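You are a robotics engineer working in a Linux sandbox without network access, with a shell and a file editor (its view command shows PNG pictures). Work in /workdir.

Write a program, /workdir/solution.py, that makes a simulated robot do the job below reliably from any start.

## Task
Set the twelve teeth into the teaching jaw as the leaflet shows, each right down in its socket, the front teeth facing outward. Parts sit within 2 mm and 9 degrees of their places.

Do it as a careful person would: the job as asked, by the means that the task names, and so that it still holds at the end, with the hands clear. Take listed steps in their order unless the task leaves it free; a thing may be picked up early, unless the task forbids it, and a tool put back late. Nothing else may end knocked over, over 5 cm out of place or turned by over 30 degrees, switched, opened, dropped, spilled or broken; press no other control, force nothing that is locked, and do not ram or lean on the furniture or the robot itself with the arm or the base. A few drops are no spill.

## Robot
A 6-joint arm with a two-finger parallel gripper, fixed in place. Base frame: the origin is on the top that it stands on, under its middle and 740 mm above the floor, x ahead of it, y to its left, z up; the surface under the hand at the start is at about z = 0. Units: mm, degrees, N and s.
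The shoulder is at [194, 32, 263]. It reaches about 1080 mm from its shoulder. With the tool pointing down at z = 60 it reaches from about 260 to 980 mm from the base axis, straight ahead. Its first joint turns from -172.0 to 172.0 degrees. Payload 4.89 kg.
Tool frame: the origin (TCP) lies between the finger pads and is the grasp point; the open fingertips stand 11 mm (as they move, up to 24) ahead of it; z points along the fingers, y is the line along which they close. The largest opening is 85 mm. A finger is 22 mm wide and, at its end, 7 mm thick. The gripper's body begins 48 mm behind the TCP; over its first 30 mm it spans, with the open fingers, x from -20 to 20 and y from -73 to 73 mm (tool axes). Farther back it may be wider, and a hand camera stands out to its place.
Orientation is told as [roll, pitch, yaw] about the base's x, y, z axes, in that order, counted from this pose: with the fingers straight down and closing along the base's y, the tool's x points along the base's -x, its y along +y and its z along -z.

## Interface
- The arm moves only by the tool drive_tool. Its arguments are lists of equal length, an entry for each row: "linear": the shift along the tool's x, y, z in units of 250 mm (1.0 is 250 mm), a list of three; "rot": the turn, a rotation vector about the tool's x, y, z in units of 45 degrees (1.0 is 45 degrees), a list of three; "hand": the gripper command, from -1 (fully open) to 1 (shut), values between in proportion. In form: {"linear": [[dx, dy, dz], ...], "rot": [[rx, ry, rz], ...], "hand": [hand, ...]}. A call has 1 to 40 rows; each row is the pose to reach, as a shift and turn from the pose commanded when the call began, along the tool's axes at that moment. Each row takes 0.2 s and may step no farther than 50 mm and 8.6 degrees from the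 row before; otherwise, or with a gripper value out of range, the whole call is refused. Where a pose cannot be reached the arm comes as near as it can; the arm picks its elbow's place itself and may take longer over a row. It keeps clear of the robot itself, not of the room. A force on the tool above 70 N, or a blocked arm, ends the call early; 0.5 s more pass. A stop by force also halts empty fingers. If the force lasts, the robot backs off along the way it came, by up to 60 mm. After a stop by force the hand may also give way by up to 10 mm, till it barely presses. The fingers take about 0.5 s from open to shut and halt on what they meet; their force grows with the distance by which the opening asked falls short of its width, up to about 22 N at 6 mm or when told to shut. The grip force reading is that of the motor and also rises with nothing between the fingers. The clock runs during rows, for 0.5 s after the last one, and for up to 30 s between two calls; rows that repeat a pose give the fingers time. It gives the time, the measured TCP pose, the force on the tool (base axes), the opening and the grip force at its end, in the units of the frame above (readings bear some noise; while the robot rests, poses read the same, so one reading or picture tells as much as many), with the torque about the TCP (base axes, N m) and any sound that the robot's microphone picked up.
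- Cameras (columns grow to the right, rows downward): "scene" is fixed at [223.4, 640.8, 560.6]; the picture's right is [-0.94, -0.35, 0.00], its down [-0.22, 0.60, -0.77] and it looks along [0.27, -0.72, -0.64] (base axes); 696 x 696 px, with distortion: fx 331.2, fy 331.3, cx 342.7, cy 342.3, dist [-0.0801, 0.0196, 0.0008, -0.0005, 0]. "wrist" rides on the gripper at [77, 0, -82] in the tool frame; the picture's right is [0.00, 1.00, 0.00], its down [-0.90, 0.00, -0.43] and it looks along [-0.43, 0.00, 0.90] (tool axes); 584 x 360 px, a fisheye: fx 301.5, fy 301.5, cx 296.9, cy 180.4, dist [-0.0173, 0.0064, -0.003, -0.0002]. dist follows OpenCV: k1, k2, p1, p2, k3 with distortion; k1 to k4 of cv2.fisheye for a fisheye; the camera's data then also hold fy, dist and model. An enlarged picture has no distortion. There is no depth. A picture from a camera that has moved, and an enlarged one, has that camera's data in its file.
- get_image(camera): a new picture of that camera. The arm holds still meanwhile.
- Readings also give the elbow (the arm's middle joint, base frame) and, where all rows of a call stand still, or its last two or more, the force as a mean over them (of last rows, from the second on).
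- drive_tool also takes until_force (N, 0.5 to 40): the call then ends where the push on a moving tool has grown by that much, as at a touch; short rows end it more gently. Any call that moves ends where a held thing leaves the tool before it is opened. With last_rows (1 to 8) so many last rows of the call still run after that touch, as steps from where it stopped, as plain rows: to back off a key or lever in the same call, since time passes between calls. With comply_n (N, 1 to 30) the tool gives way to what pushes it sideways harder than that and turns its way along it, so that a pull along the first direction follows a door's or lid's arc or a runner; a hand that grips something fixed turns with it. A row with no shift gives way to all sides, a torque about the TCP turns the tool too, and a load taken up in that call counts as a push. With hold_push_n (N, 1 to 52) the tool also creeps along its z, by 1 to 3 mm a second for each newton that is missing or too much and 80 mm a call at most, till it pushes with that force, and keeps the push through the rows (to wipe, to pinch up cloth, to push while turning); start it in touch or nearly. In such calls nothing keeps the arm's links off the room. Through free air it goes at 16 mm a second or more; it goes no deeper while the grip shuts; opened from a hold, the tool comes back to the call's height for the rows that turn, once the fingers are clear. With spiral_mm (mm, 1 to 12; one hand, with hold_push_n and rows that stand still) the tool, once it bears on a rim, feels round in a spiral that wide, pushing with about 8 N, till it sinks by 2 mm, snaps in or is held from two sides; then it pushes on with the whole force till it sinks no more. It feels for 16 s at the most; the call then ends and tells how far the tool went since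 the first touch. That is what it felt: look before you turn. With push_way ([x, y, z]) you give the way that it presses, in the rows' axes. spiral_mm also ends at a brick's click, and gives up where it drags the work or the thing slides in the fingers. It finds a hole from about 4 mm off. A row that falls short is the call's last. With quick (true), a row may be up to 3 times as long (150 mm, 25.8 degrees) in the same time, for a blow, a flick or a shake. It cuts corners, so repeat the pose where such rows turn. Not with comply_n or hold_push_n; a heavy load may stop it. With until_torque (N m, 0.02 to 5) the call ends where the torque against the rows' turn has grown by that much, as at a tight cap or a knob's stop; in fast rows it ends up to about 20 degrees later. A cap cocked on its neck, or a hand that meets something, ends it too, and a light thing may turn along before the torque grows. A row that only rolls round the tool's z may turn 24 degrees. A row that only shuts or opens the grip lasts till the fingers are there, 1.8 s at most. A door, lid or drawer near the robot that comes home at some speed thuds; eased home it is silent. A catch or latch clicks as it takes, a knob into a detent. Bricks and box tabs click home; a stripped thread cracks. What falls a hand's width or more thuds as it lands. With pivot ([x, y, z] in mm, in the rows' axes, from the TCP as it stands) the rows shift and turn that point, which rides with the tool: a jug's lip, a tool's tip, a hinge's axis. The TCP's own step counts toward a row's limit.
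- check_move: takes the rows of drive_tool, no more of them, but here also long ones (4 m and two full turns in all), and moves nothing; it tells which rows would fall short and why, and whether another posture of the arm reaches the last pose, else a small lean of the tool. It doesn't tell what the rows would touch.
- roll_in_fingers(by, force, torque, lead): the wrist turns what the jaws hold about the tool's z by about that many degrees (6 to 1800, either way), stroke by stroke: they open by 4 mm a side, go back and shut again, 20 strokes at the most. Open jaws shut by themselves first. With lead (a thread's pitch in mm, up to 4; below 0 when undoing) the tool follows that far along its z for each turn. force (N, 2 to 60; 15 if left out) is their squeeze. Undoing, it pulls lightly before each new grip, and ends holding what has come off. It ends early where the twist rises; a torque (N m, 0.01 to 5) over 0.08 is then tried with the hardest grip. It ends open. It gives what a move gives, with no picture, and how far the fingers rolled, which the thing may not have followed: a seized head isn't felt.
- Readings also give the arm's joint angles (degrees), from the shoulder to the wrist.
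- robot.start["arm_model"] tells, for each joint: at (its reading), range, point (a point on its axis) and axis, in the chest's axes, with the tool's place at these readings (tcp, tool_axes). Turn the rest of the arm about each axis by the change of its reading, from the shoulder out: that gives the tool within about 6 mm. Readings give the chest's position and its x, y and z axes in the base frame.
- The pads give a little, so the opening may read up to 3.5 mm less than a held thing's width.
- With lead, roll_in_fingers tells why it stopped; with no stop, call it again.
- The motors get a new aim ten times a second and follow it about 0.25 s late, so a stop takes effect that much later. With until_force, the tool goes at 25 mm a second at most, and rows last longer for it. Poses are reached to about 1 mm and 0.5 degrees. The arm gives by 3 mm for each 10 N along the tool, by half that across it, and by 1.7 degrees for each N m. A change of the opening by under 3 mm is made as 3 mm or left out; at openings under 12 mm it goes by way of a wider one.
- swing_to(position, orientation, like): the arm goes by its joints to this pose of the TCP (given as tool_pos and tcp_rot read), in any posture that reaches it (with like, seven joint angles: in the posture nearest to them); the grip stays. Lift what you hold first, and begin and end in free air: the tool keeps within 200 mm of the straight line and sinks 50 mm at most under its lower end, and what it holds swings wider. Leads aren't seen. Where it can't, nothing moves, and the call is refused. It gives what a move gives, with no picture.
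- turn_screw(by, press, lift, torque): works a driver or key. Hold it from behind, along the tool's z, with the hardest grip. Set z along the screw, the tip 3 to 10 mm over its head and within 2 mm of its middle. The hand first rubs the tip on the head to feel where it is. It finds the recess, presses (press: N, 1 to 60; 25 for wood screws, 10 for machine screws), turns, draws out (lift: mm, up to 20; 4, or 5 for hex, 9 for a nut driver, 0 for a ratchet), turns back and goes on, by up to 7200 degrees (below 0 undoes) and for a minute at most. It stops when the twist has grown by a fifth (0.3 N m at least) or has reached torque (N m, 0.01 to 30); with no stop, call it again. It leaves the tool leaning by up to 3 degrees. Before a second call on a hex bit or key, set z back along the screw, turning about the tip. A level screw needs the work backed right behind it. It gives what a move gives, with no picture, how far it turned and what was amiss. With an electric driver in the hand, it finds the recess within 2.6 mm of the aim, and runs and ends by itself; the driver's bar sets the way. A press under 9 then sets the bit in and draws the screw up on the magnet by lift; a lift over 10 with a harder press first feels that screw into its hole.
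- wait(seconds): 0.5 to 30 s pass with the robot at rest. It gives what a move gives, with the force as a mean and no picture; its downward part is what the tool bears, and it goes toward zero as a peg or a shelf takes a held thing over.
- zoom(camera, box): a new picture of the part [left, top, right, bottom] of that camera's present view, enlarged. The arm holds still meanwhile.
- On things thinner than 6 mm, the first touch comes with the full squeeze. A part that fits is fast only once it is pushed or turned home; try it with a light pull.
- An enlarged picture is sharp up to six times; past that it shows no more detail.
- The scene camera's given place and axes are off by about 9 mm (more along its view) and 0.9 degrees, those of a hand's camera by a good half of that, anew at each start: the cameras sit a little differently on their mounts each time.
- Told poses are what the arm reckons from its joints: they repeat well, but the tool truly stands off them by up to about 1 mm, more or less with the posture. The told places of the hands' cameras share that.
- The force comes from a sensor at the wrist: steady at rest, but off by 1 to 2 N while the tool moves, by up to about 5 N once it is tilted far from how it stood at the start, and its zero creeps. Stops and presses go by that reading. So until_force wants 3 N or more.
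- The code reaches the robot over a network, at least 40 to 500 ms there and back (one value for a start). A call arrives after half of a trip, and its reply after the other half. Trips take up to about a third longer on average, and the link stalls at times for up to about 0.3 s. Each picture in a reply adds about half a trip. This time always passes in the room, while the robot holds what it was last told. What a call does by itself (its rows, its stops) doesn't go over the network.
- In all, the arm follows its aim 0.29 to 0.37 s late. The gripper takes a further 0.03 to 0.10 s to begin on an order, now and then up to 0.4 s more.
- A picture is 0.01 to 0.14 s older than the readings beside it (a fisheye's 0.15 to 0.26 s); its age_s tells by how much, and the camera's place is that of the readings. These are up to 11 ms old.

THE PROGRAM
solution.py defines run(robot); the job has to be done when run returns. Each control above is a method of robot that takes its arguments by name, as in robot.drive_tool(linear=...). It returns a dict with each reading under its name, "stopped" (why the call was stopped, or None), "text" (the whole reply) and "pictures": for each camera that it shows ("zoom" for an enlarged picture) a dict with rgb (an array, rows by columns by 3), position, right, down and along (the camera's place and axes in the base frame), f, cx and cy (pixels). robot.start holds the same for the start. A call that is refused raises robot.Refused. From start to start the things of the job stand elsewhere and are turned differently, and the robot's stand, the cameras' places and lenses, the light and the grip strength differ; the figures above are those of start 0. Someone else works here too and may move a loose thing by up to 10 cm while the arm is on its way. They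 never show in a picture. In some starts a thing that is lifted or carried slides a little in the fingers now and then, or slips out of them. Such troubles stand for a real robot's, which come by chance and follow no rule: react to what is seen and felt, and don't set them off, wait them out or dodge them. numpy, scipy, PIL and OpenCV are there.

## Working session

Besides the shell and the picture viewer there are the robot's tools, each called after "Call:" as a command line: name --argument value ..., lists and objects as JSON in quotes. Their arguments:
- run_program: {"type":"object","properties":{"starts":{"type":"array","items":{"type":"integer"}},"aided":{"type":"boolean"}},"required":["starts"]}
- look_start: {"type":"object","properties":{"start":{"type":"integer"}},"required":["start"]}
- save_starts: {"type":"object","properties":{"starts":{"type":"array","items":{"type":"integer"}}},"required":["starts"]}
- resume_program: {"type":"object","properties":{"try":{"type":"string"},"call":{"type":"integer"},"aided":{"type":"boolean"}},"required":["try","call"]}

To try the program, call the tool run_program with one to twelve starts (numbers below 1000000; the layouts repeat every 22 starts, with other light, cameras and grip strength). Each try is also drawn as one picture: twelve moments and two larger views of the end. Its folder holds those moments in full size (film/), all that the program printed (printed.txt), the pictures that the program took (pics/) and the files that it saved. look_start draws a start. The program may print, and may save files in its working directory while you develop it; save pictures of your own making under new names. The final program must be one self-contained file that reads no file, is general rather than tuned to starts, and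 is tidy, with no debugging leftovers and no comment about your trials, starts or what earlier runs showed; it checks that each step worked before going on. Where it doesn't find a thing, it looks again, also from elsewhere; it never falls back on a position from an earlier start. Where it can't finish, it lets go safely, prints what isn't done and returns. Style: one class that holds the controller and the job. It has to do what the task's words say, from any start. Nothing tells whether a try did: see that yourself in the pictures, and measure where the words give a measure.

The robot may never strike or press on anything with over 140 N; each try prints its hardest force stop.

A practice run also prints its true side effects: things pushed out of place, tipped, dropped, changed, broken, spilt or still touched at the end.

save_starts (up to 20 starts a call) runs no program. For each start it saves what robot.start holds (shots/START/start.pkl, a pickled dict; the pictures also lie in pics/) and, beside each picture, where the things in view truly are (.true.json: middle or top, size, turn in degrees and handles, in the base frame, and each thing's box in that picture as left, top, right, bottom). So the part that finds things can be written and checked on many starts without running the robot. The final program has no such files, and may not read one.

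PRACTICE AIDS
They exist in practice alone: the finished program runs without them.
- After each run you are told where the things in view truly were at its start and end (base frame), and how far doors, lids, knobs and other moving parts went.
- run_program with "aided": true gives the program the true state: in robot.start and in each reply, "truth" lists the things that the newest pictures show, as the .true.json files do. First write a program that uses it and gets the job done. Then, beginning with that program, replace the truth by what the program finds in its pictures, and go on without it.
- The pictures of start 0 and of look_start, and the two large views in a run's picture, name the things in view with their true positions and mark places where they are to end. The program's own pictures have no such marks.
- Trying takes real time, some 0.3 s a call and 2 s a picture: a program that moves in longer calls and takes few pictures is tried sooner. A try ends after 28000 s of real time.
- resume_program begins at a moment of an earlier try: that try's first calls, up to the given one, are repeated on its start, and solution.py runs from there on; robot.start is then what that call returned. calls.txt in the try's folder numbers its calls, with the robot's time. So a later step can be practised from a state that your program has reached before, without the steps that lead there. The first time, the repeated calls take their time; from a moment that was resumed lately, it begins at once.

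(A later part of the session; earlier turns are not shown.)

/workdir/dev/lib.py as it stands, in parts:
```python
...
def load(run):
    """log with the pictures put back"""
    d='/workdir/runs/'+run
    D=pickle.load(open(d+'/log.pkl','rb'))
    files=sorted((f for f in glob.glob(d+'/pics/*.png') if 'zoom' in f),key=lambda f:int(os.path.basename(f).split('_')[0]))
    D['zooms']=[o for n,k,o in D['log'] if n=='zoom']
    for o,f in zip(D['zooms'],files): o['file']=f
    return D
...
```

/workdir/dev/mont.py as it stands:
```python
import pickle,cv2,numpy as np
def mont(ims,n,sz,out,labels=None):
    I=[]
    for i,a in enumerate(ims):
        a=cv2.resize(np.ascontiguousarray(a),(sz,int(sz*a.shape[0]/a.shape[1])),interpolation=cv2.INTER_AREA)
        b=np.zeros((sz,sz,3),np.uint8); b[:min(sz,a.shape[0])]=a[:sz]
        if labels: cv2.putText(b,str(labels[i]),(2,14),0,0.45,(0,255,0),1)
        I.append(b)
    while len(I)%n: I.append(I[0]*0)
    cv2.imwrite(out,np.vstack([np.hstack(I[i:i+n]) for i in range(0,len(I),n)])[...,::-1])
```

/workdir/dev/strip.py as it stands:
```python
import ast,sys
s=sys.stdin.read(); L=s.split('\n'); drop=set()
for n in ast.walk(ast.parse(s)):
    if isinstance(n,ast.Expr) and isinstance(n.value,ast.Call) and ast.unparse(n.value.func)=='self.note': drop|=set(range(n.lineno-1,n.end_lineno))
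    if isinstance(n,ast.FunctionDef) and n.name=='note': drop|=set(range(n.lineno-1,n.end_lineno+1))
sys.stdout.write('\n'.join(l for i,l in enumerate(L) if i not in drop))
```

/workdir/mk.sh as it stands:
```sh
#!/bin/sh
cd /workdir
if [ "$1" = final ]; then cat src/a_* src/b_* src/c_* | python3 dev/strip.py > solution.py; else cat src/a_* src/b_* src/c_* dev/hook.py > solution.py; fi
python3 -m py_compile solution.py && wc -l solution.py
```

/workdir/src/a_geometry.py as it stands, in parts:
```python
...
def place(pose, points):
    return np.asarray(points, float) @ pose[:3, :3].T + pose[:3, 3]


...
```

Call:
run_program --starts '[518,521,522,523,524,525,526,527,528,529,531,532]' --aided true

```text
start 518: the program ran to its end; ended at 1457 s after 507 calls; force stops 0; side effects: none; picture: runs/052_start518/film.png
truly, at the start (base frame, mm): teaching jaw middle [275.0, 541.0, 43.0], turned 85.0 degrees; model incisor middle [335.0, 221.0, 36.0], turned -174.0 degrees; model incisor middle [127.0, 284.0, 24.0], turned 86.0 degrees; model incisor middle [351.0, 256.0, 36.0], turned -18.0 degrees; model incisor middle [167.0, 399.0, 36.0], turned 60.0 degrees; model canine middle [163.0, 739.0, 13.0], turned 63.0 degrees; model canine middle [104.0, 591.0, 27.0], turned -171.0 degrees; model premolar middle [176.0, 843.0, 23.0], turned -11.0 degrees; model premolar middle [94.0, 231.0, 10.0], turned -89.0 degrees; model premolar middle [378.0, 838.0, 35.0], turned -106.0 degrees; model premolar middle [108.0, 681.0, 23.0], turned -3.0 degrees; model molar middle [377.0, 295.0, 22.0], turned -177.0 degrees; model molar middle [369.0, 779.0, 34.0], turned 169.0 degrees; leaflet middle [-39.0, 526.0, 133.0], turned 87.0 degrees
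truly, at the end (base frame, mm): teaching jaw middle [275.0, 541.0, 43.0], turned 85.0 degrees; model incisor middle [339.0, 545.0, 54.0], turned 99.0 degrees; model incisor middle [331.0, 562.0, 54.0], turned 128.0 degrees; model incisor middle [338.0, 526.0, 54.0], turned 72.0 degrees; model incisor middle [327.0, 510.0, 54.0], turned 42.0 degrees; model canine middle [309.0, 498.0, 57.0], turned 26.0 degrees; model canine middle [316.0, 577.0, 57.0], turned 143.0 degrees; model premolar middle [276.0, 600.0, 53.0], turned -25.0 degrees; model premolar middle [287.0, 490.0, 53.0], turned -161.0 degrees; model premolar middle [265.0, 483.0, 53.0], turned -165.0 degrees; model premolar middle [296.0, 590.0, 53.0], turned -29.0 degrees; model molar middle [249.0, 612.0, 52.0], turned 159.0 degrees; model molar middle [236.0, 477.0, 52.0], turned 11.0 degrees; tooth board middle [272.0, 542.0, 14.0], turned 85.0 degrees; leaflet middle [-39.0, 526.0, 133.0], turned 87.0 degrees
Trouble: the hand camera cannot be brought into place.
Trouble: the fingers did not close on the molar as planned.
cpu 225 seated 12

start 521: the program ran to its end; ended at 991 s after 404 calls; force stops 0; side effects: none; picture: runs/052_start521/film.png
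truly, at the start (base frame, mm): teaching jaw middle [474.0, -257.0, 43.0], turned -20.0 degrees; model incisor middle [730.0, -273.0, 36.0], turned -110.0 degrees; model incisor middle [599.0, -432.0, 36.0], turned -64.0 degrees; model incisor middle [838.0, -281.0, 24.0], turned 174.0 degrees; model incisor middle [849.0, -350.0, 24.0], turned 152.0 degrees; model canine middle [267.0, -156.0, 27.0], turned -105.0 degrees; model canine middle [176.0, -359.0, 39.0], turned 168.0 degrees; model premolar middle [283.0, -204.0, 34.0], turned 52.0 degrees; model premolar middle [643.0, -216.0, 22.0], turned 111.0 degrees; model premolar middle [323.0, -408.0, 34.0], turned 158.0 degrees; model premolar middle [157.0, -400.0, 22.0], turned 92.0 degrees; model molar middle [710.0, -457.0, 34.0], turned 86.0 degrees; model molar middle [98.0, -293.0, 22.0], turned -104.0 degrees; tooth board middle [472.0, -322.0, 14.0], turned 171.0 degrees; leaflet middle [497.0, -590.0, 133.0], turned 169.0 degrees
truly, at the end (base frame, mm): teaching jaw middle [474.0, -257.0, 43.0], turned -20.0 degrees; model incisor middle [443.0, -314.0, 54.0], turned -33.0 degrees; model incisor middle [431.0, -299.0, 54.0], turned -62.0 degrees; model incisor middle [461.0, -321.0, 54.0], turned -7.0 degrees; model incisor middle [481.0, -317.0, 54.0], turned 23.0 degrees; model canine middle [424.0, -279.0, 57.0], turned -79.0 degrees; model canine middle [498.0, -306.0, 57.0], turned 38.0 degrees; model premolar middle [421.0, -233.0, 52.0], turned -91.0 degrees; model premolar middle [421.0, -256.0, 52.0], turned -86.0 degrees; model premolar middle [516.0, -290.0, 52.0], turned -134.0 degrees; model premolar middle [531.0, -273.0, 52.0], turned 51.0 degrees; model molar middle [548.0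, -249.0, 52.0], turned 54.0 degrees; model molar middle [422.0, -203.0, 52.0], turned -94.0 degrees; tooth board middle [472.0, -322.0, 14.0], turned 171.0 degrees
cpu 51 seated 12

start 522: the program ran to its end; ended at 992 s after 405 calls; force stops 0; side effects: none; picture: runs/052_start522/film.png
truly, at the start (base frame, mm): teaching jaw middle [526.0, -104.0, 43.0], turned 178.0 degrees; model incisor middle [906.0, -219.0, 24.0], turned -15.0 degrees; model incisor middle [788.0, -248.0, 36.0], turned 84.0 degrees; model incisor middle [688.0, -23.0, 6.0], turned -112.0 degrees; model incisor middle [789.0, -45.0, 24.0], turned -112.0 degrees; model canine middle [506.0, -347.0, 27.0], turned 59.0 degrees; model canine middle [561.0, -264.0, 39.0], turned -132.0 degrees; model premolar middle [606.0, -295.0, 22.0], turned 16.0 degrees; model premolar middle [673.0, -245.0, 34.0], turned 99.0 degrees; model premolar middle [331.0, -319.0, 22.0], turned 62.0 degrees; model premolar middle [169.0, -336.0, 22.0], turned 73.0 degrees; model molar middle [856.0, -72.0, 34.0], turned -129.0 degrees; model molar middle [251.0, -303.0, 34.0], turned -100.0 degrees
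truly, at the end (base frame, mm): teaching jaw middle [526.0, -104.0, 43.0], turned 178.0 degrees; model incisor middle [501.0, -48.0, 54.0], turned -139.0 degrees; model incisor middle [538.0, -40.0, 54.0], turned 165.0 degrees; model incisor middle [554.0, -51.0, 54.0], turned 135.0 degrees; model incisor middle [518.0, -39.0, 54.0], turned -169.0 degrees; model canine middle [567.0, -67.0, 57.0], turned 119.0 degrees; model canine middle [487.0, -65.0, 57.0], turned -124.0 degrees; model premolar middle [467.0, -106.0, 52.0], turned 68.0 degrees; model premolar middle [577.0, -88.0, 52.0], turned 112.0 degrees; model premolar middle [476.0, -85.0, 52.0], turned -116.0 degrees; model premolar middle [584.0, -110.0, 52.0], turned 107.0 degrees; model molar middle [592.0, -139.0, 52.0], turned 104.0 degrees; model molar middle [457.0, -134.0, 52.0], turned 72.0 degrees; tooth board middle [534.0, -178.0, 14.0], turned -176.0 degrees
cpu 43 seated 12

start 523: the program ran to its end; ended at 1519 s after 517 calls; force stops 0; side effects: none; picture: runs/052_start523/film.png
truly, at the start (base frame, mm): teaching jaw middle [461.0, -459.0, 43.0], turned 118.0 degrees; model incisor middle [602.0, -689.0, 8.0], turned -57.0 degrees; model incisor middle [359.0, -720.0, 36.0], turned 97.0 degrees; model incisor middle [341.0, -622.0, 36.0], turned 50.0 degrees; model incisor middle [436.0, -801.0, 24.0], turned 101.0 degrees; model canine middle [208.0, -124.0, 27.0], turned -20.0 degrees; model canine middle [275.0, -367.0, 39.0], turned -73.0 degrees; model premolar middle [265.0, -201.0, 35.0], turned 54.0 degrees; model premolar middle [505.0, -804.0, 8.0], turned -106.0 degrees; model premolar middle [258.0, -388.0, 10.0], turned 45.0 degrees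; model premolar middle [252.0, -252.0, 35.0], turned 106.0 degrees; model molar middle [545.0, -635.0, 34.0], turned 2.0 degrees; model molar middle [450.0, -181.0, 34.0], turned 89.0 degrees; tooth board middle [407.0, -462.0, 14.0], turned 104.0 degrees
truly, at the end (base frame, mm): teaching jaw middle [461.0, -459.0, 43.0], turned 118.0 degrees; model incisor middle [522.0, -438.0, 54.0], turned 105.0 degrees; model incisor middle [513.0, -420.0, 54.0], turned 132.0 degrees; model incisor middle [497.0, -410.0, 54.0], turned 162.0 degrees; model incisor middle [522.0, -456.0, 54.0], turned 75.0 degrees; model canine middle [514.0, -476.0, 57.0], turned 60.0 degrees; model canine middle [476.0, -406.0, 57.0], turned 176.0 degrees; model premolar middle [485.0, -513.0, 53.0], turned 48.0 degrees; model premolar middle [453.0, -407.0, 53.0], turned -177.0 degrees; model premolar middle [501.0, -495.0, 53.0], turned 52.0 degrees; model premolar middle [430.0, -410.0, 53.0], turned -171.0 degrees; model molar middle [465.0, -534.0, 52.0], turned -136.0 degrees; model molar middle [401.0, -415.0, 52.0], turned 12.0 degrees; tooth board middle [407.0, -462.0, 14.0], turned 104.0 degrees; leaflet middle [139.0, -471.0, 133.0], turned 104.0 degrees
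cpu 111 seated 12

start 524: the program ran to its end; ended at 1382 s after 486 calls; force stops 0; side effects: none; picture: runs/052_start524/film.png
truly, at the start (base frame, mm): teaching jaw middle [143.0, 580.0, 43.0], turned 143.0 degrees; model incisor middle [-50.0, 502.0, 24.0], turned -11.0 degrees; model incisor middle [107.0, 269.0, 24.0], turned 2.0 degrees; model incisor middle [60.0, 450.0, 36.0], turned 93.0 degrees; model incisor middle [10.0, 193.0, 24.0], turned -85.0 degrees; model canine middle [113.0, 755.0, 9.0], turned 5.0 degrees; model canine middle [322.0, 574.0, 27.0], turned -62.0 degrees; model premolar middle [369.0, 720.0, 34.0], turned -60.0 degrees; model premolar middle [-150.0, 374.0, 8.0], turned -37.0 degrees; model premolar middle [285.0, 837.0, 34.0], turned -143.0 degrees; model premolar middle [95.0, 348.0, 34.0], turned -15.0 degrees; model molar middle [-49.0, 418.0, 34.0], turned 10.0 degrees; model molar middle [192.0, 862.0, 14.0], turned -32.0 degrees; tooth board middle [136.0, 538.0, 14.0], turned 54.0 degrees
truly, at the end (base frame, mm): teaching jaw middle [143.0, 580.0, 43.0], turned 143.0 degrees; model incisor middle [190.0, 626.0, 54.0], turned 130.0 degrees; model incisor middle [174.0, 638.0, 54.0], turned 156.0 degrees; model incisor middle [155.0, 640.0, 54.0], turned -174.0 degrees; model incisor middle [197.0, 608.0, 54.0], turned 101.0 degrees; model canine middle [198.0, 587.0, 57.0], turned 84.0 degrees; model canine middle [134.0, 634.0, 57.0], turned -159.0 degrees; model premolar middle [187.0, 541.0, 52.0], turned -108.0 degrees; model premolar middle [194.0, 564.0, 52.0], turned -104.0 degrees; model premolar middle [114.0, 624.0, 52.0], turned -151.0 degrees; model premolar middle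 [94.0, 612.0, 52.0], turned -146.0 degrees; model molar middle [70.0, 595.0, 52.0], turned -143.0 degrees; model molar middle [178.0, 514.0, 52.0], turned -111.0 degrees; tooth board middle [136.0, 538.0, 14.0], turned 54.0 degrees; leaflet middle [-137.0, 664.0, 133.0], turned 52.0 degrees
cpu 125 seated 12

start 525: the program ran to its end; ended at 1316 s after 469 calls; force stops 0; side effects: none; picture: runs/052_start525/film.png
truly, at the start (base frame, mm): teaching jaw middle [324.0, -475.0, 43.0], turned 100.0 degrees; model incisor middle [367.0, -846.0, 24.0], turned -173.0 degrees; model incisor middle [250.0, -688.0, 36.0], turned -168.0 degrees; model incisor middle [326.0, -816.0, 24.0], turned 101.0 degrees; model incisor middle [498.0, -686.0, 6.0], turned -82.0 degrees; model canine middle [174.0, -195.0, 39.0], turned 44.0 degrees; model canine middle [443.0, -394.0, 27.0], turned 107.0 degrees; model premolar middle [182.0, -132.0, 22.0], turned 136.0 degrees; model premolar middle [470.0, -566.0, 22.0], turned 174.0 degrees; model premolar middle [180.0, -417.0, 22.0], turned 83.0 degrees; model premolar middle [150.0, -263.0, 22.0], turned -109.0 degrees; model molar middle [455.0, -659.0, 34.0], turned -81.0 degrees; model molar middle [401.0, -178.0, 22.0], turned 128.0 degrees; tooth board middle [322.0, -475.0, 14.0], turned 100.0 degrees; leaflet middle [50.0, -570.0, 133.0], turned 104.0 degrees
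truly, at the end (base frame, mm): teaching jaw middle [325.0, -475.0, 43.0], turned 100.0 degrees; model incisor middle [383.0, -491.0, 54.0], turned 57.0 degrees; model incisor middle [389.0, -473.0, 54.0], turned 87.0 degrees; model incisor middle [386.0, -454.0, 54.0], turned 113.0 degrees; model incisor middle [374.0, -439.0, 54.0], turned 144.0 degrees; model canine middle [369.0, -507.0, 57.0], turned 42.0 degrees; model canine middle [355.0, -429.0, 57.0], turned 159.0 degrees; model premolar middle [331.0, -533.0, 52.0], turned -151.0 degrees; model premolar middle [332.0, -422.0, 52.0], turned 166.0 degrees; model premolar middle [310.0, -418.0, 52.0], turned -9.0 degrees; model premolar middle [351.0, -522.0, 52.0], turned 34.0 degrees; model molar middle [305.0, -547.0, 52.0], turned -153.0 degrees; model molar middle [281.0, -414.0, 52.0], turned 174.0 degrees; tooth board middle [322.0, -475.0, 14.0], turned 100.0 degrees; leaflet middle [50.0, -570.0, 133.0], turned 104.0 degrees
cpu 108 seated 12

start 526: the program ran to its end; ended at 1137 s after 448 calls; force stops 0; side effects: none; picture: runs/052_start526/film.png
truly, at the start (base frame, mm): teaching jaw middle [443.0, -385.0, 43.0], turned -20.0 degrees; model incisor middle [440.0, -520.0, 24.0], turned 75.0 degrees; model incisor middle [765.0, -505.0, 24.0], turned 27.0 degrees; model incisor middle [818.0, -473.0, 24.0], turned -65.0 degrees; model incisor middle [662.0, -324.0, 24.0], turned 143.0 degrees; model canine middle [295.0, -275.0, 39.0], turned -163.0 degrees; model canine middle [193.0, -506.0, 10.0], turned -11.0 degrees; model premolar middle [273.0, -394.0, 34.0], turned 166.0 degrees; model premolar middle [802.0, -533.0, 22.0], turned 31.0 degrees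; model premolar middle [96.0, -328.0, 22.0], turned -130.0 degrees; model premolar middle [267.0, -449.0, 34.0], turned -5.0 degrees; model molar middle [686.0, -322.0, 13.0], turned 156.0 degrees; model molar middle [248.0, -241.0, 34.0], turned -60.0 degrees; tooth board middle [443.0, -399.0, 14.0], turned 166.0 degrees
truly, at the end (base frame, mm): teaching jaw middle [443.0, -385.0, 43.0], turned -20.0 degrees; model incisor middle [412.0, -442.0, 54.0], turned -33.0 degrees; model incisor middle [430.0, -448.0, 54.0], turned -7.0 degrees; model incisor middle [399.0, -427.0, 54.0], turned -64.0 degrees; model incisor middle [449.0, -445.0, 54.0], turned 22.0 degrees; model canine middle [467.0, -434.0, 57.0], turned 38.0 degrees; model canine middle [393.0, -407.0, 57.0], turned -79.0 degrees; model premolar middle [390.0, -384.0, 52.0], turned 93.0 degrees; model premolar middle [389.0, -360.0, 52.0], turned -91.0 degrees; model premolar middle [500.0, -401.0, 52.0], turned -130.0 degrees; model premolar middle [484.0, -418.0, 52.0], turned 46.0 degrees; model molar middle [391.0, -331.0, 52.0], turned -94.0 degrees; model molar middle [518.0, -378.0, 52.0], turned -127.0 degrees; tooth board middle [443.0, -399.0, 14.0], turned 166.0 degrees; leaflet middle [422.0, -686.0, 133.0], turned 171.0 degrees
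cpu 115 seated 12

start 527: the program ran to its end; ended at 1062 s after 432 calls; force stops 0; side effects: none; picture: runs/052_start527/film.png
truly, at the start (base frame, mm): teaching jaw middle [504.0, -232.0, 43.0], turned 125.0 degrees; model incisor middle [849.0, -302.0, 24.0], turned 81.0 degrees; model incisor middle [805.0, -437.0, 24.0], turned -91.0 degrees; model incisor middle [809.0, -195.0, 24.0], turned -129.0 degrees; model incisor middle [744.0, -445.0, 24.0], turned -174.0 degrees; model canine middle [292.0, -195.0, 39.0], turned 50.0 degrees; model canine middle [276.0, -374.0, 39.0], turned -17.0 degrees; model premolar middle [238.0, -420.0, 22.0], turned -38.0 degrees; model premolar middle [495.0, -426.0, 22.0], turned 42.0 degrees; model premolar middle [378.0, -416.0, 22.0], turned -165.0 degrees; model premolar middle [165.0, -310.0, 34.0], turned 141.0 degrees; model molar middle [858.0, -321.0, 14.0], turned -173.0 degrees; model molar middle [108.0, -385.0, 14.0], turned -159.0 degrees; tooth board middle [495.0, -300.0, 14.0], turned 176.0 degrees
truly, at the end (base frame, mm): teaching jaw middle [504.0, -232.0, 43.0], turned 125.0 degrees; model incisor middle [533.0, -179.0, 54.0], turned 169.0 degrees; model incisor middle [562.0, -203.0, 54.0], turned 113.0 degrees; model incisor middle [551.0, -187.0, 54.0], turned 140.0 degrees; model incisor middle [564.0, -223.0, 54.0], turned 83.0 degrees; model canine middle [557.0, -242.0, 57.0], turned 68.0 degrees; model canine middle [512.0, -178.0, 57.0], turned -176.0 degrees; model premolar middle [534.0, -282.0, 52.0], turned -125.0 degrees; model premolar middle [466.0, -186.0, 52.0], turned 16.0 degrees; model premolar middle [547.0, -263.0, 52.0], turned 59.0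 degrees; model premolar middle [489.0, -181.0, 52.0], turned -168.0 degrees; model molar middle [516.0, -306.0, 52.0], turned -129.0 degrees; model molar middle [438.0, -195.0, 52.0], turned 19.0 degrees; tooth board middle [495.0, -300.0, 14.0], turned 176.0 degrees
cpu 44 seated 12

start 528: the program ran to its end; ended at 1159 s after 422 calls; force stops 0; side effects: none; picture: runs/052_start528/film.png
truly, at the start (base frame, mm): teaching jaw middle [587.0, -146.0, 43.0], turned -166.0 degrees; model incisor middle [751.0, -189.0, 36.0], turned -64.0 degrees; model incisor middle [939.0, -183.0, 24.0], turned 95.0 degrees; model incisor middle [904.0, 49.0, 24.0], turned -58.0 degrees; model incisor middle [938.0, -117.0, 24.0], turned -146.0 degrees; model canine middle [277.0, -133.0, 39.0], turned 179.0 degrees; model canine middle [441.0, -30.0, 9.0], turned 62.0 degrees; model premolar middle [575.0, 6.0, 22.0], turned 80.0 degrees; model premolar middle [799.0, -3.0, 34.0], turned 135.0 degrees; model premolar middle [366.0, -314.0, 34.0], turned -121.0 degrees; model premolar middle [171.0, -233.0, 8.0], turned 173.0 degrees; model molar middle [793.0, -230.0, 22.0], turned -177.0 degrees; model molar middle [448.0, -293.0, 34.0], turned -29.0 degrees; leaflet middle [699.0, -396.0, 133.0], turned -164.0 degrees; tooth board middle [588.0, -149.0, 14.0], turned -166.0 degrees
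truly, at the end (base frame, mm): teaching jaw middle [587.0, -146.0, 43.0], turned -166.0 degrees; model incisor middle [600.0, -87.0, 54.0], turned 152.0 degrees; model incisor middle [562.0, -86.0, 54.0], turned -151.0 degrees; model incisor middle [580.0, -81.0, 54.0], turned -178.0 degrees; model incisor middle [548.0, -100.0, 54.0], turned -122.0 degrees; model canine middle [616.0, -99.0, 57.0], turned 135.0 degrees; model canine middle [539.0, -119.0, 57.0], turned -107.0 degrees; model premolar middle [532.0, -165.0, 52.0], turned 85.0 degrees; model premolar middle [534.0, -141.0, 52.0], turned 80.0 degrees; model premolar middle [645.0, -135.0, 52.0], turned -56.0 degrees; model premolar middle [632.0, -117.0, 52.0], turned 128.0 degrees; model molar middle [530.0, -194.0, 52.0], turned -92.0 degrees; model molar middle [660.0, -161.0, 52.0], turned -59.0 degrees; tooth board middle [588.0, -149.0, 14.0], turned -166.0 degrees; leaflet middle [699.0, -396.0, 133.0], turned -164.0 degrees
cpu 45 seated 12

start 529: the program ran to its end; ended at 1140 s after 430 calls; force stops 0; side effects: none; picture: runs/052_start529/film.png
truly, at the start (base frame, mm): teaching jaw middle [427.0, -299.0, 43.0], turned 171.0 degrees; model incisor middle [804.0, -435.0, 24.0], turned -107.0 degrees; model incisor middle [697.0, -430.0, 36.0], turned 146.0 degrees; model incisor middle [744.0, -266.0, 36.0], turned -74.0 degrees; model incisor middle [644.0, -209.0, 24.0], turned -70.0 degrees; model canine middle [81.0, -292.0, 27.0], turned -122.0 degrees; model canine middle [338.0, -414.0, 27.0], turned 3.0 degrees; model premolar middle [200.0, -180.0, 34.0], turned 23.0 degrees; model premolar middle [831.0, -332.0, 22.0], turned -100.0 degrees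; model premolar middle [142.0, -370.0, 34.0], turned 104.0 degrees; model premolar middle [255.0, -199.0, 34.0], turned -151.0 degrees; model molar middle [561.0, -150.0, 22.0], turned -11.0 degrees; model molar middle [238.0, -407.0, 17.0], turned -36.0 degrees; leaflet middle [421.0, -559.0, 133.0], turned 169.0 degrees
truly, at the end (base frame, mm): teaching jaw middle [427.0, -299.0, 43.0], turned 171.0 degrees; model incisor middle [408.0, -241.0, 54.0], turned -146.0 degrees; model incisor middle [426.0, -234.0, 54.0], turned -175.0 degrees; model incisor middle [446.0, -237.0, 54.0], turned 157.0 degrees; model incisor middle [461.0, -249.0, 54.0], turned 128.0 degrees; model canine middle [471.0, -267.0, 57.0], turned 113.0 degrees; model canine middle [392.0, -256.0, 57.0], turned -130.0 degrees; model premolar middle [484.0, -312.0, 52.0], turned -79.0 degrees; model premolar middle [380.0, -274.0, 52.0], turned 57.0 degrees; model premolar middle [368.0, -295.0, 52.0], turned 62.0 degrees; model premolar middle [479.0, -290.0, 52.0], turned 105.0 degrees; model molar middle [355.0, -321.0, 52.0], turned -114.0 degrees; model molar middle [489.0, -341.0, 52.0], turned 98.0 degrees; tooth board middle [426.0, -302.0, 14.0], turned 171.0 degrees; leaflet middle [421.0, -560.0, 133.0], turned 169.0 degrees
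cpu 96 seated 12

start 531: the program ran to its end; ended at 1554 s after 567 calls; force stops 0; side effects: none; picture: runs/052_start531/film.png
truly, at the start (base frame, mm): teaching jaw middle [204.0, -466.0, 43.0], turned -72.0 degrees; model incisor middle [168.0, -269.0, 36.0], turned -84.0 degrees; model incisor middle [401.0, -366.0, 24.0], turned 34.0 degrees; model incisor middle [352.0, -233.0, 36.0], turned 172.0 degrees; model incisor middle [337.0, -279.0, 36.0], turned 0.0 degrees; model canine middle [407.0, -705.0, 9.0], turned -72.0 degrees; model canine middle [322.0, -834.0, 27.0], turned -44.0 degrees; model premolar middle [371.0, -419.0, 34.0], turned -177.0 degrees; model premolar middle [172.0, -231.0, 34.0], turned -80.0 degrees; model premolar middle [404.0, -539.0, 22.0], turned -133.0 degrees; model premolar middle [138.0, -665.0, 8.0], turned -106.0 degrees; model molar middle [169.0, -88.0, 13.0], turned 34.0 degrees; model molar middle [395.0, -767.0, 22.0], turned 0.0 degrees; leaflet middle [544.0, -543.0, 133.0], turned -91.0 degrees; tooth board middle [263.0, -459.0, 14.0], turned -89.0 degrees
truly, at the end (base frame, mm): teaching jaw middle [204.0, -466.0, 43.0], turned -72.0 degrees; model incisor middle [144.0, -457.0, 54.0], turned -115.0 degrees; model incisor middle [146.0, -495.0, 54.0], turned -60.0 degrees; model incisor middle [140.0, -476.0, 54.0], turned -85.0 degrees; model incisor middle [160.0, -508.0, 54.0], turned -29.0 degrees; model canine middle [155.0, -440.0, 57.0], turned -130.0 degrees; model canine middle [180.0, -515.0, 57.0], turned -13.0 degrees; model premolar middle [226.0, -520.0, 52.0], turned -1.0 degrees; model premolar middle [190.0, -409.0, 52.0], turned -143.0 degrees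; model premolar middle [172.0, -424.0, 52.0], turned 41.0 degrees; model premolar middle [203.0, -519.0, 52.0], turned -6.0 degrees; model molar middle [214.0, -392.0, 52.0], turned -146.0 degrees; model molar middle [256.0, -520.0, 52.0], turned 2.0 degrees; tooth board middle [263.0, -459.0, 14.0], turned -89.0 degrees; leaflet middle [544.0, -543.0, 133.0], turned -91.0 degrees
Trouble: the arm stopped on its way: stopped in row 11: the held thing left the tool; the commanded pose is no
cpu 166 seated 12

start 532: the program ran to its end; ended at 1160 s after 432 calls; force stops 0; side effects: none; picture: runs/052_start532/film.png
truly, at the start (base frame, mm): teaching jaw middle [576.0, -146.0, 43.0], turned -166.0 degrees; model incisor middle [451.0, 32.0, 24.0], turned -118.0 degrees; model incisor middle [471.0, -10.0, 36.0], turned 82.0 degrees; model incisor middle [852.0, 54.0, 24.0], turned 4.0 degrees; model incisor middle [666.0, 95.0, 6.0], turned -22.0 degrees; model canine middle [209.0, -237.0, 27.0], turned 27.0 degrees; model canine middle [536.0, 36.0, 39.0], turned 67.0 degrees; model premolar middle [641.0, 12.0, 34.0], turned 59.0 degrees; model premolar middle [907.0, -81.0, 22.0], turned -122.0 degrees; model premolar middle [558.0, -23.0, 34.0], turned 178.0 degrees; model premolar middle [188.0, -201.0, 22.0], turned 88.0 degrees; model molar middle [812.0, -108.0, 34.0], turned 84.0 degrees; model molar middle [265.0, -306.0, 13.0], turned 23.0 degrees; leaflet middle [565.0, -366.0, 133.0], turned -166.0 degrees
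truly, at the end (base frame, mm): teaching jaw middle [576.0, -146.0, 43.0], turned -166.0 degrees; model incisor middle [551.0, -86.0, 54.0], turned -152.0 degrees; model incisor middle [588.0, -86.0, 54.0], turned 152.0 degrees; model incisor middle [569.0, -81.0, 54.0], turned -178.0 degrees; model incisor middle [537.0, -99.0, 54.0], turned -122.0 degrees; model canine middle [605.0, -99.0, 57.0], turned 137.0 degrees; model canine middle [528.0, -119.0, 57.0], turned -106.0 degrees; model premolar middle [523.0, -141.0, 52.0], turned -98.0 degrees; model premolar middle [520.0, -164.0, 52.0], turned 85.0 degrees; model premolar middle [634.0, -135.0, 52.0], turned -56.0 degrees; model premolar middle [620.0, -117.0, 52.0], turned -52.0 degrees; model molar middle [518.0, -194.0, 52.0], turned -92.0 degrees; model molar middle [649.0, -160.0, 52.0], turned -59.0 degrees; tooth board middle [537.0, -77.0, 14.0], turned -166.0 degrees; leaflet middle [565.0, -366.0, 133.0], turned -166.0 degrees
cpu 64 seated 12
```

```bash
cd /workdir; cp -r src keep/src_052; python3 dev/sum.py 052 | cut -c1-170; grep -B4 -A8 "did not close" runs/052_start518/notes.txt | cut -c1-160
```

```text
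== 052_start518 calls 508 found 13 plans m12 m12 mH76 m12 p10 p10 pT147 p10 pH75 p10 c16 cT240 cH81 c16 i20 i21 i41 i23
   2 PRINT Trouble: the hand camera cannot be brought into place.
   171 grip 0.00 30.40 (0.88 0.32) (-0.60 0.20 0.30)
   173 PRINT Trouble: the fingers did not close on the molar as planned.
   507 jaw 0.52 268.00 (-0.03 0.02 0.00) 0.08
   own: 12 seated, worst 0.8 mm 1.5 deg; truth worst 1.3 mm tilt 0 yaw 1 jaw z 49.9
== 052_start521 calls 405 found 12 plans m12 mH56 m12 p10 p16 p10 p10 c16 c52 i20 i21 i22 i21
   own: 12 seated, worst 0.5 mm 1.4 deg; truth worst 1.3 mm tilt 0 yaw 1 jaw z 50.6
== 052_start522 calls 406 found 12 plans m12 m12 p10 p10 p10 p10 c16 c16 i20 i21 i22 ih97 i22
   363 hole 0.84 52.00 (-0.31 -1.47 -0.00)
   own: 12 seated, worst 0.6 mm 2.1 deg; truth worst 1.8 mm tilt 0 yaw 1 jaw z 49.7
== 052_start523 calls 518 found 12 plans m12 m12 p28 p11 pT104 p63 cH51 pT154 pH79 p10 ch56 c16 c16 i71 i36 i23 ih51 i24
   311 check 0.80 (0.75 0.87) (-0.32 0.50 1.32) (-2.61 0.32 -3.30)
   own: 12 seated, worst 0.6 mm 2.2 deg; truth worst 0.9 mm tilt 0 yaw 1 jaw z 50.5
== 052_start524 calls 487 found 12 plans mT74 m12 m44 pT92 p10 p10 p10 p62 c16 cT121 ch80 c16 i33 ih62 i21 i20 i23
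   234 grip 22.60 23.20 (0.63 0.25) (-1.10 -2.40 7.70)
   342 check 0.85 (0.86 0.84) (-0.79 -1.48 0.74) (0.35 -1.68 -2.62)
   449 held 0.78 0.78 80.00 (1.30 -0.86 -2.02) (1.54 0.02 -0.47)
   own: 12 seated, worst 0.6 mm 1.4 deg; truth worst 0.9 mm tilt 0 yaw 1 jaw z 50.7
== 052_start525 calls 470 found 12 plans m12 m12 p11 p44 p10 p22 c16 cH75 c16 iT96 i20 i21 i22 iT115 i24
   188 jaw 0.84 129.00 (-0.41 -1.49 0.00) 0.07
   347 held 0.76 0.76 81.00 (-0.21 0.63 -0.55) (0.40 -15.20 2.55)
   353 sink (-0.56 0.11 3.12) stopped in row 15: the force o (0.90 -0.50 0.20)
   359 check 0.87 (0.89 0.85) (-1.93 -3.95 2.56) (1.44 -0.95 -4.20)
   own: 12 seated, worst 0.8 mm 2.4 deg; truth worst 1.9 mm tilt 0 yaw 1 jaw z 49.8
== 052_start526 calls 449 found 12 plans mH80 m18 m12 p21 p43 p10 p10 cT126 c16 cH112 c16 i20 i23 i23 i23
   293 held 0.65 0.65 83.00 (-0.56 -0.15 -0.11) (-1.81 0.65 13.29)
   301 check 0.87 (0.92 0.82) (-2.56 -0.57 1.50) (9.20 -1.89 13.21)
   own: 12 seated, worst 0.6 mm 1.3 deg; truth worst 1.0 mm tilt 0 yaw 1 jaw z 49.9
== 052_start527 calls 433 found 12 plans mT80 mT98 m45 m44 p10 p10 p10 p10 c16 c22 i20 i20 i22 i23
   own: 12 seated, worst 0.7 mm 2.6 deg; truth worst 1.4 mm tilt 0 yaw 2 jaw z 50.1
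== 052_start528 calls 423 found 12 plans m12 m12 p10 p10 p10 p63 c41 ch85 c16 i20 i21 i24 i24
   own: 12 seated, worst 0.8 mm 3.5 deg; truth worst 1.1 mm tilt 0 yaw 2 jaw z 49.8
== 052_start529 calls 431 found 12 plans m12 mT127 m44 p10 p56 p10 p31 c28 cH92 c36 i20 i20 i22 i23
   176 grip 30.00 32.11 (0.27 0.13) (-0.10 0.10 -0.10)
   237 held 0.71 0.71 86.00 (-2.62 -0.45 -0.29) (1.18 -4.54 -2.80)
   240 sink (-0.39 0.73 5.29) stopped in row 14: the force o (-0.20 -1.10 -1.20)
   own: 12 seated, worst 0.6 mm 2.1 deg; truth worst 1.6 mm tilt 0 yaw 2 jaw z 50.4
== 052_start531 calls 568 found 13 plans m12 mT180 mH74 m12 p10 p10 pT100 p33 pT84 p21 p56 cT122 c16 ch82 c16 i20 i21 ih50 i22 i24
   266 PRINT Trouble: the arm stopped on its way: stopped in row 11: the held thing left the tool; the commanded pose is now the measured one.
   339 held 0.73 0.73 73.00 (2.09 -0.08 0.37) (2.37 0.92 -8.83)
   348 check 0.74 (0.73 0.75) (-0.95 1.27 -1.02) (0.11 0.34 1.94)
   own: 12 seated, worst 0.6 mm 1.6 deg; truth worst 1.4 mm tilt 0 yaw 1 jaw z 50.3
== 052_start532 calls 433 found 12 plans mh78 m12 m12 p10 p10 p64 p10 c16 c56 i20 i21 i23 ih95 i23
   159 held 0.55 0.55 105.00 (-0.09 0.05 -0.22) (0.10 0.09 -0.09)
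   253 grip 23.20 24.49 (0.32 0.40) (0.90 0.50 0.70)
   275 held 0.77 0.77 89.00 (1.60 0.14 3.09) (-0.44 -1.48 4.53)
   275 jaw 0.96 162.00 (0.54 0.89 0.00) -0.03
   own: 12 seated, worst 0.6 mm 2.1 deg; truth worst 1.1 mm tilt 0 yaw 2 jaw z 50.1
165 check 0.81 (0.89 0.72) (-0.10 -0.19 0.03) (-0.39 -0.25 -0.37)
165 plan molar 11.86 socket 30.40 43.40 0.69
169 hover molar 0.84 0.37 0.85 124.00
171 grip 0.00 30.40 (0.88 0.32) (-0.60 0.20 0.30)
173 PRINT Trouble: the fingers did not close on the molar as planned.
183 jaw 0.91 361.00 (-0.02 -0.03 0.00) -0.02
193 found molar 0.61 0.14 3
193 plan molar 75.86 16 32.30 45.30 21.94
197 hover molar 0.76 0.16 0.60 111.00
199 grip 32.50 32.30 (1.37 0.22) (-0.90 -0.20 0.20)
204 slid 0.75 (0.43 2.81)
204 held 0.71 0.71 103.00 (-0.36 0.02 -0.10) (-0.04 -0.06 -0.40)
204 hole 0.88 154.00 (-0.61 0.67 -0.00)
```

```bash
cd /workdir && python3 - <<'E'
exec(open('/workdir/dev/lib.py').read())
D=load('052_start518')
for n in D['notes']:
    if 165<=n['call']<=193 and 'pose' in n: print(n['call'],n['text'][:30],place(n['pose'],TOOTH_MIDDLE),n['pose'][:3,2])
for i in range(166,176):
    n,k,o=D['log'][i]; print(i,n,o.get('time_s'),o.get('tool_pos'),o.get('opening'),o.get('ft_force'),o.get('stopped'),[l for l in o['text'].split('\n') if 'sound' in l or 'heard' in l],[(t['centre']) for t in (o.get('truth') or []) if 'model molar' in t['name']])
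E
```

```text
165 check 0.81 (0.89 0.72) (-0.10  [248.5  611.21  54.91] [ 0.   -0.01  1.  ]
165 plan molar 11.86 socket 30.40  [369.04 778.35  36.83] [0.01 0.   1.  ]
193 found molar 0.61 0.14 3 [391.21 687.26  25.7 ] [0.91 0.4  0.14]
193 plan molar 75.86 16 32.30 45.3 [391.21 687.26  25.7 ] [0.91 0.4  0.14]
166 drive_tool 497.7 [321.4, 717.7, 123.9] 36.8 [0.6, -0.2, 0.0] None [] [[249.0, 612.0, 52.0], [369.0, 779.0, 34.0]]
167 drive_tool 500.8 [368.9, 777.7, 114.9] 36.8 [-0.4, 0.1, 0.5] None [] [[249.0, 612.0, 52.0], [369.0, 779.0, 34.0]]
168 drive_tool 502.5 [368.9, 777.7, 114.9] 43.5 [-0.3, 0.0, 0.2] None [] [[249.0, 612.0, 52.0], [369.0, 779.0, 34.0]]
169 zoom None None None None None [] [[249.0, 612.0, 52.0], [369.0, 779.0, 34.0]]
170 drive_tool 507.1 [369.8, 778.5, 59.1] 43.5 [-1.0, 0.0, 0.8] None [] [[249.0, 612.0, 52.0], [388.0, 686.0, 25.0]]
171 drive_tool 509.0 [370.0, 778.4, 59.2] 0.0 [-0.6, 0.2, 0.3] None [] [[249.0, 612.0, 52.0], [388.0, 686.0, 25.0]]
172 drive_tool 510.7 [369.9, 778.4, 59.1] 43.2 [-1.0, -0.1, 0.4] None [] [[249.0, 612.0, 52.0], [388.0, 686.0, 25.0]]
173 drive_tool 513.4 [368.7, 778.4, 115.3] 43.2 [-0.7, 0.8, -0.1] None [] [[249.0, 612.0, 52.0], [388.0, 686.0, 25.0]]
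174 drive_tool 514.5 [368.9, 778.7, 117.0] 43.2 [-0.7, 0.2, -0.1] None [] [[249.0, 612.0, 52.0], [388.0, 686.0, 25.0]]
175 drive_tool 519.5 [247.0, 564.5, 432.2] 43.2 [-1.5, 1.4, 0.3] None [] [[249.0, 612.0, 52.0], [388.0, 686.0, 25.0]]
```

```bash
cd /workdir && ./mk.sh final && awk 'length>120' solution.py | wc -l; grep -n "note\b\|pickle\|open(\|truth" solution.py; python3 - <<'E'
import ast,re,collections
s=open('/workdir/solution.py').read(); t=ast.parse(s); w=collections.Counter(re.findall(r'\w+',s))
print([n.name for n in ast.walk(t) if isinstance(n,(ast.FunctionDef,ast.ClassDef)) and w[n.name]<2], [n.id for n in ast.walk(t) if isinstance(n,ast.Name) and w[n.id]<2], [n.name for n in ast.walk(t) if isinstance(n,ast.ClassDef)])
E
cp solution.py keep/final_v3.py
```

```text
1878 solution.py
0
['__init__'] ['tuple', 'ValueError', 'str'] ['ToothSetter']
```

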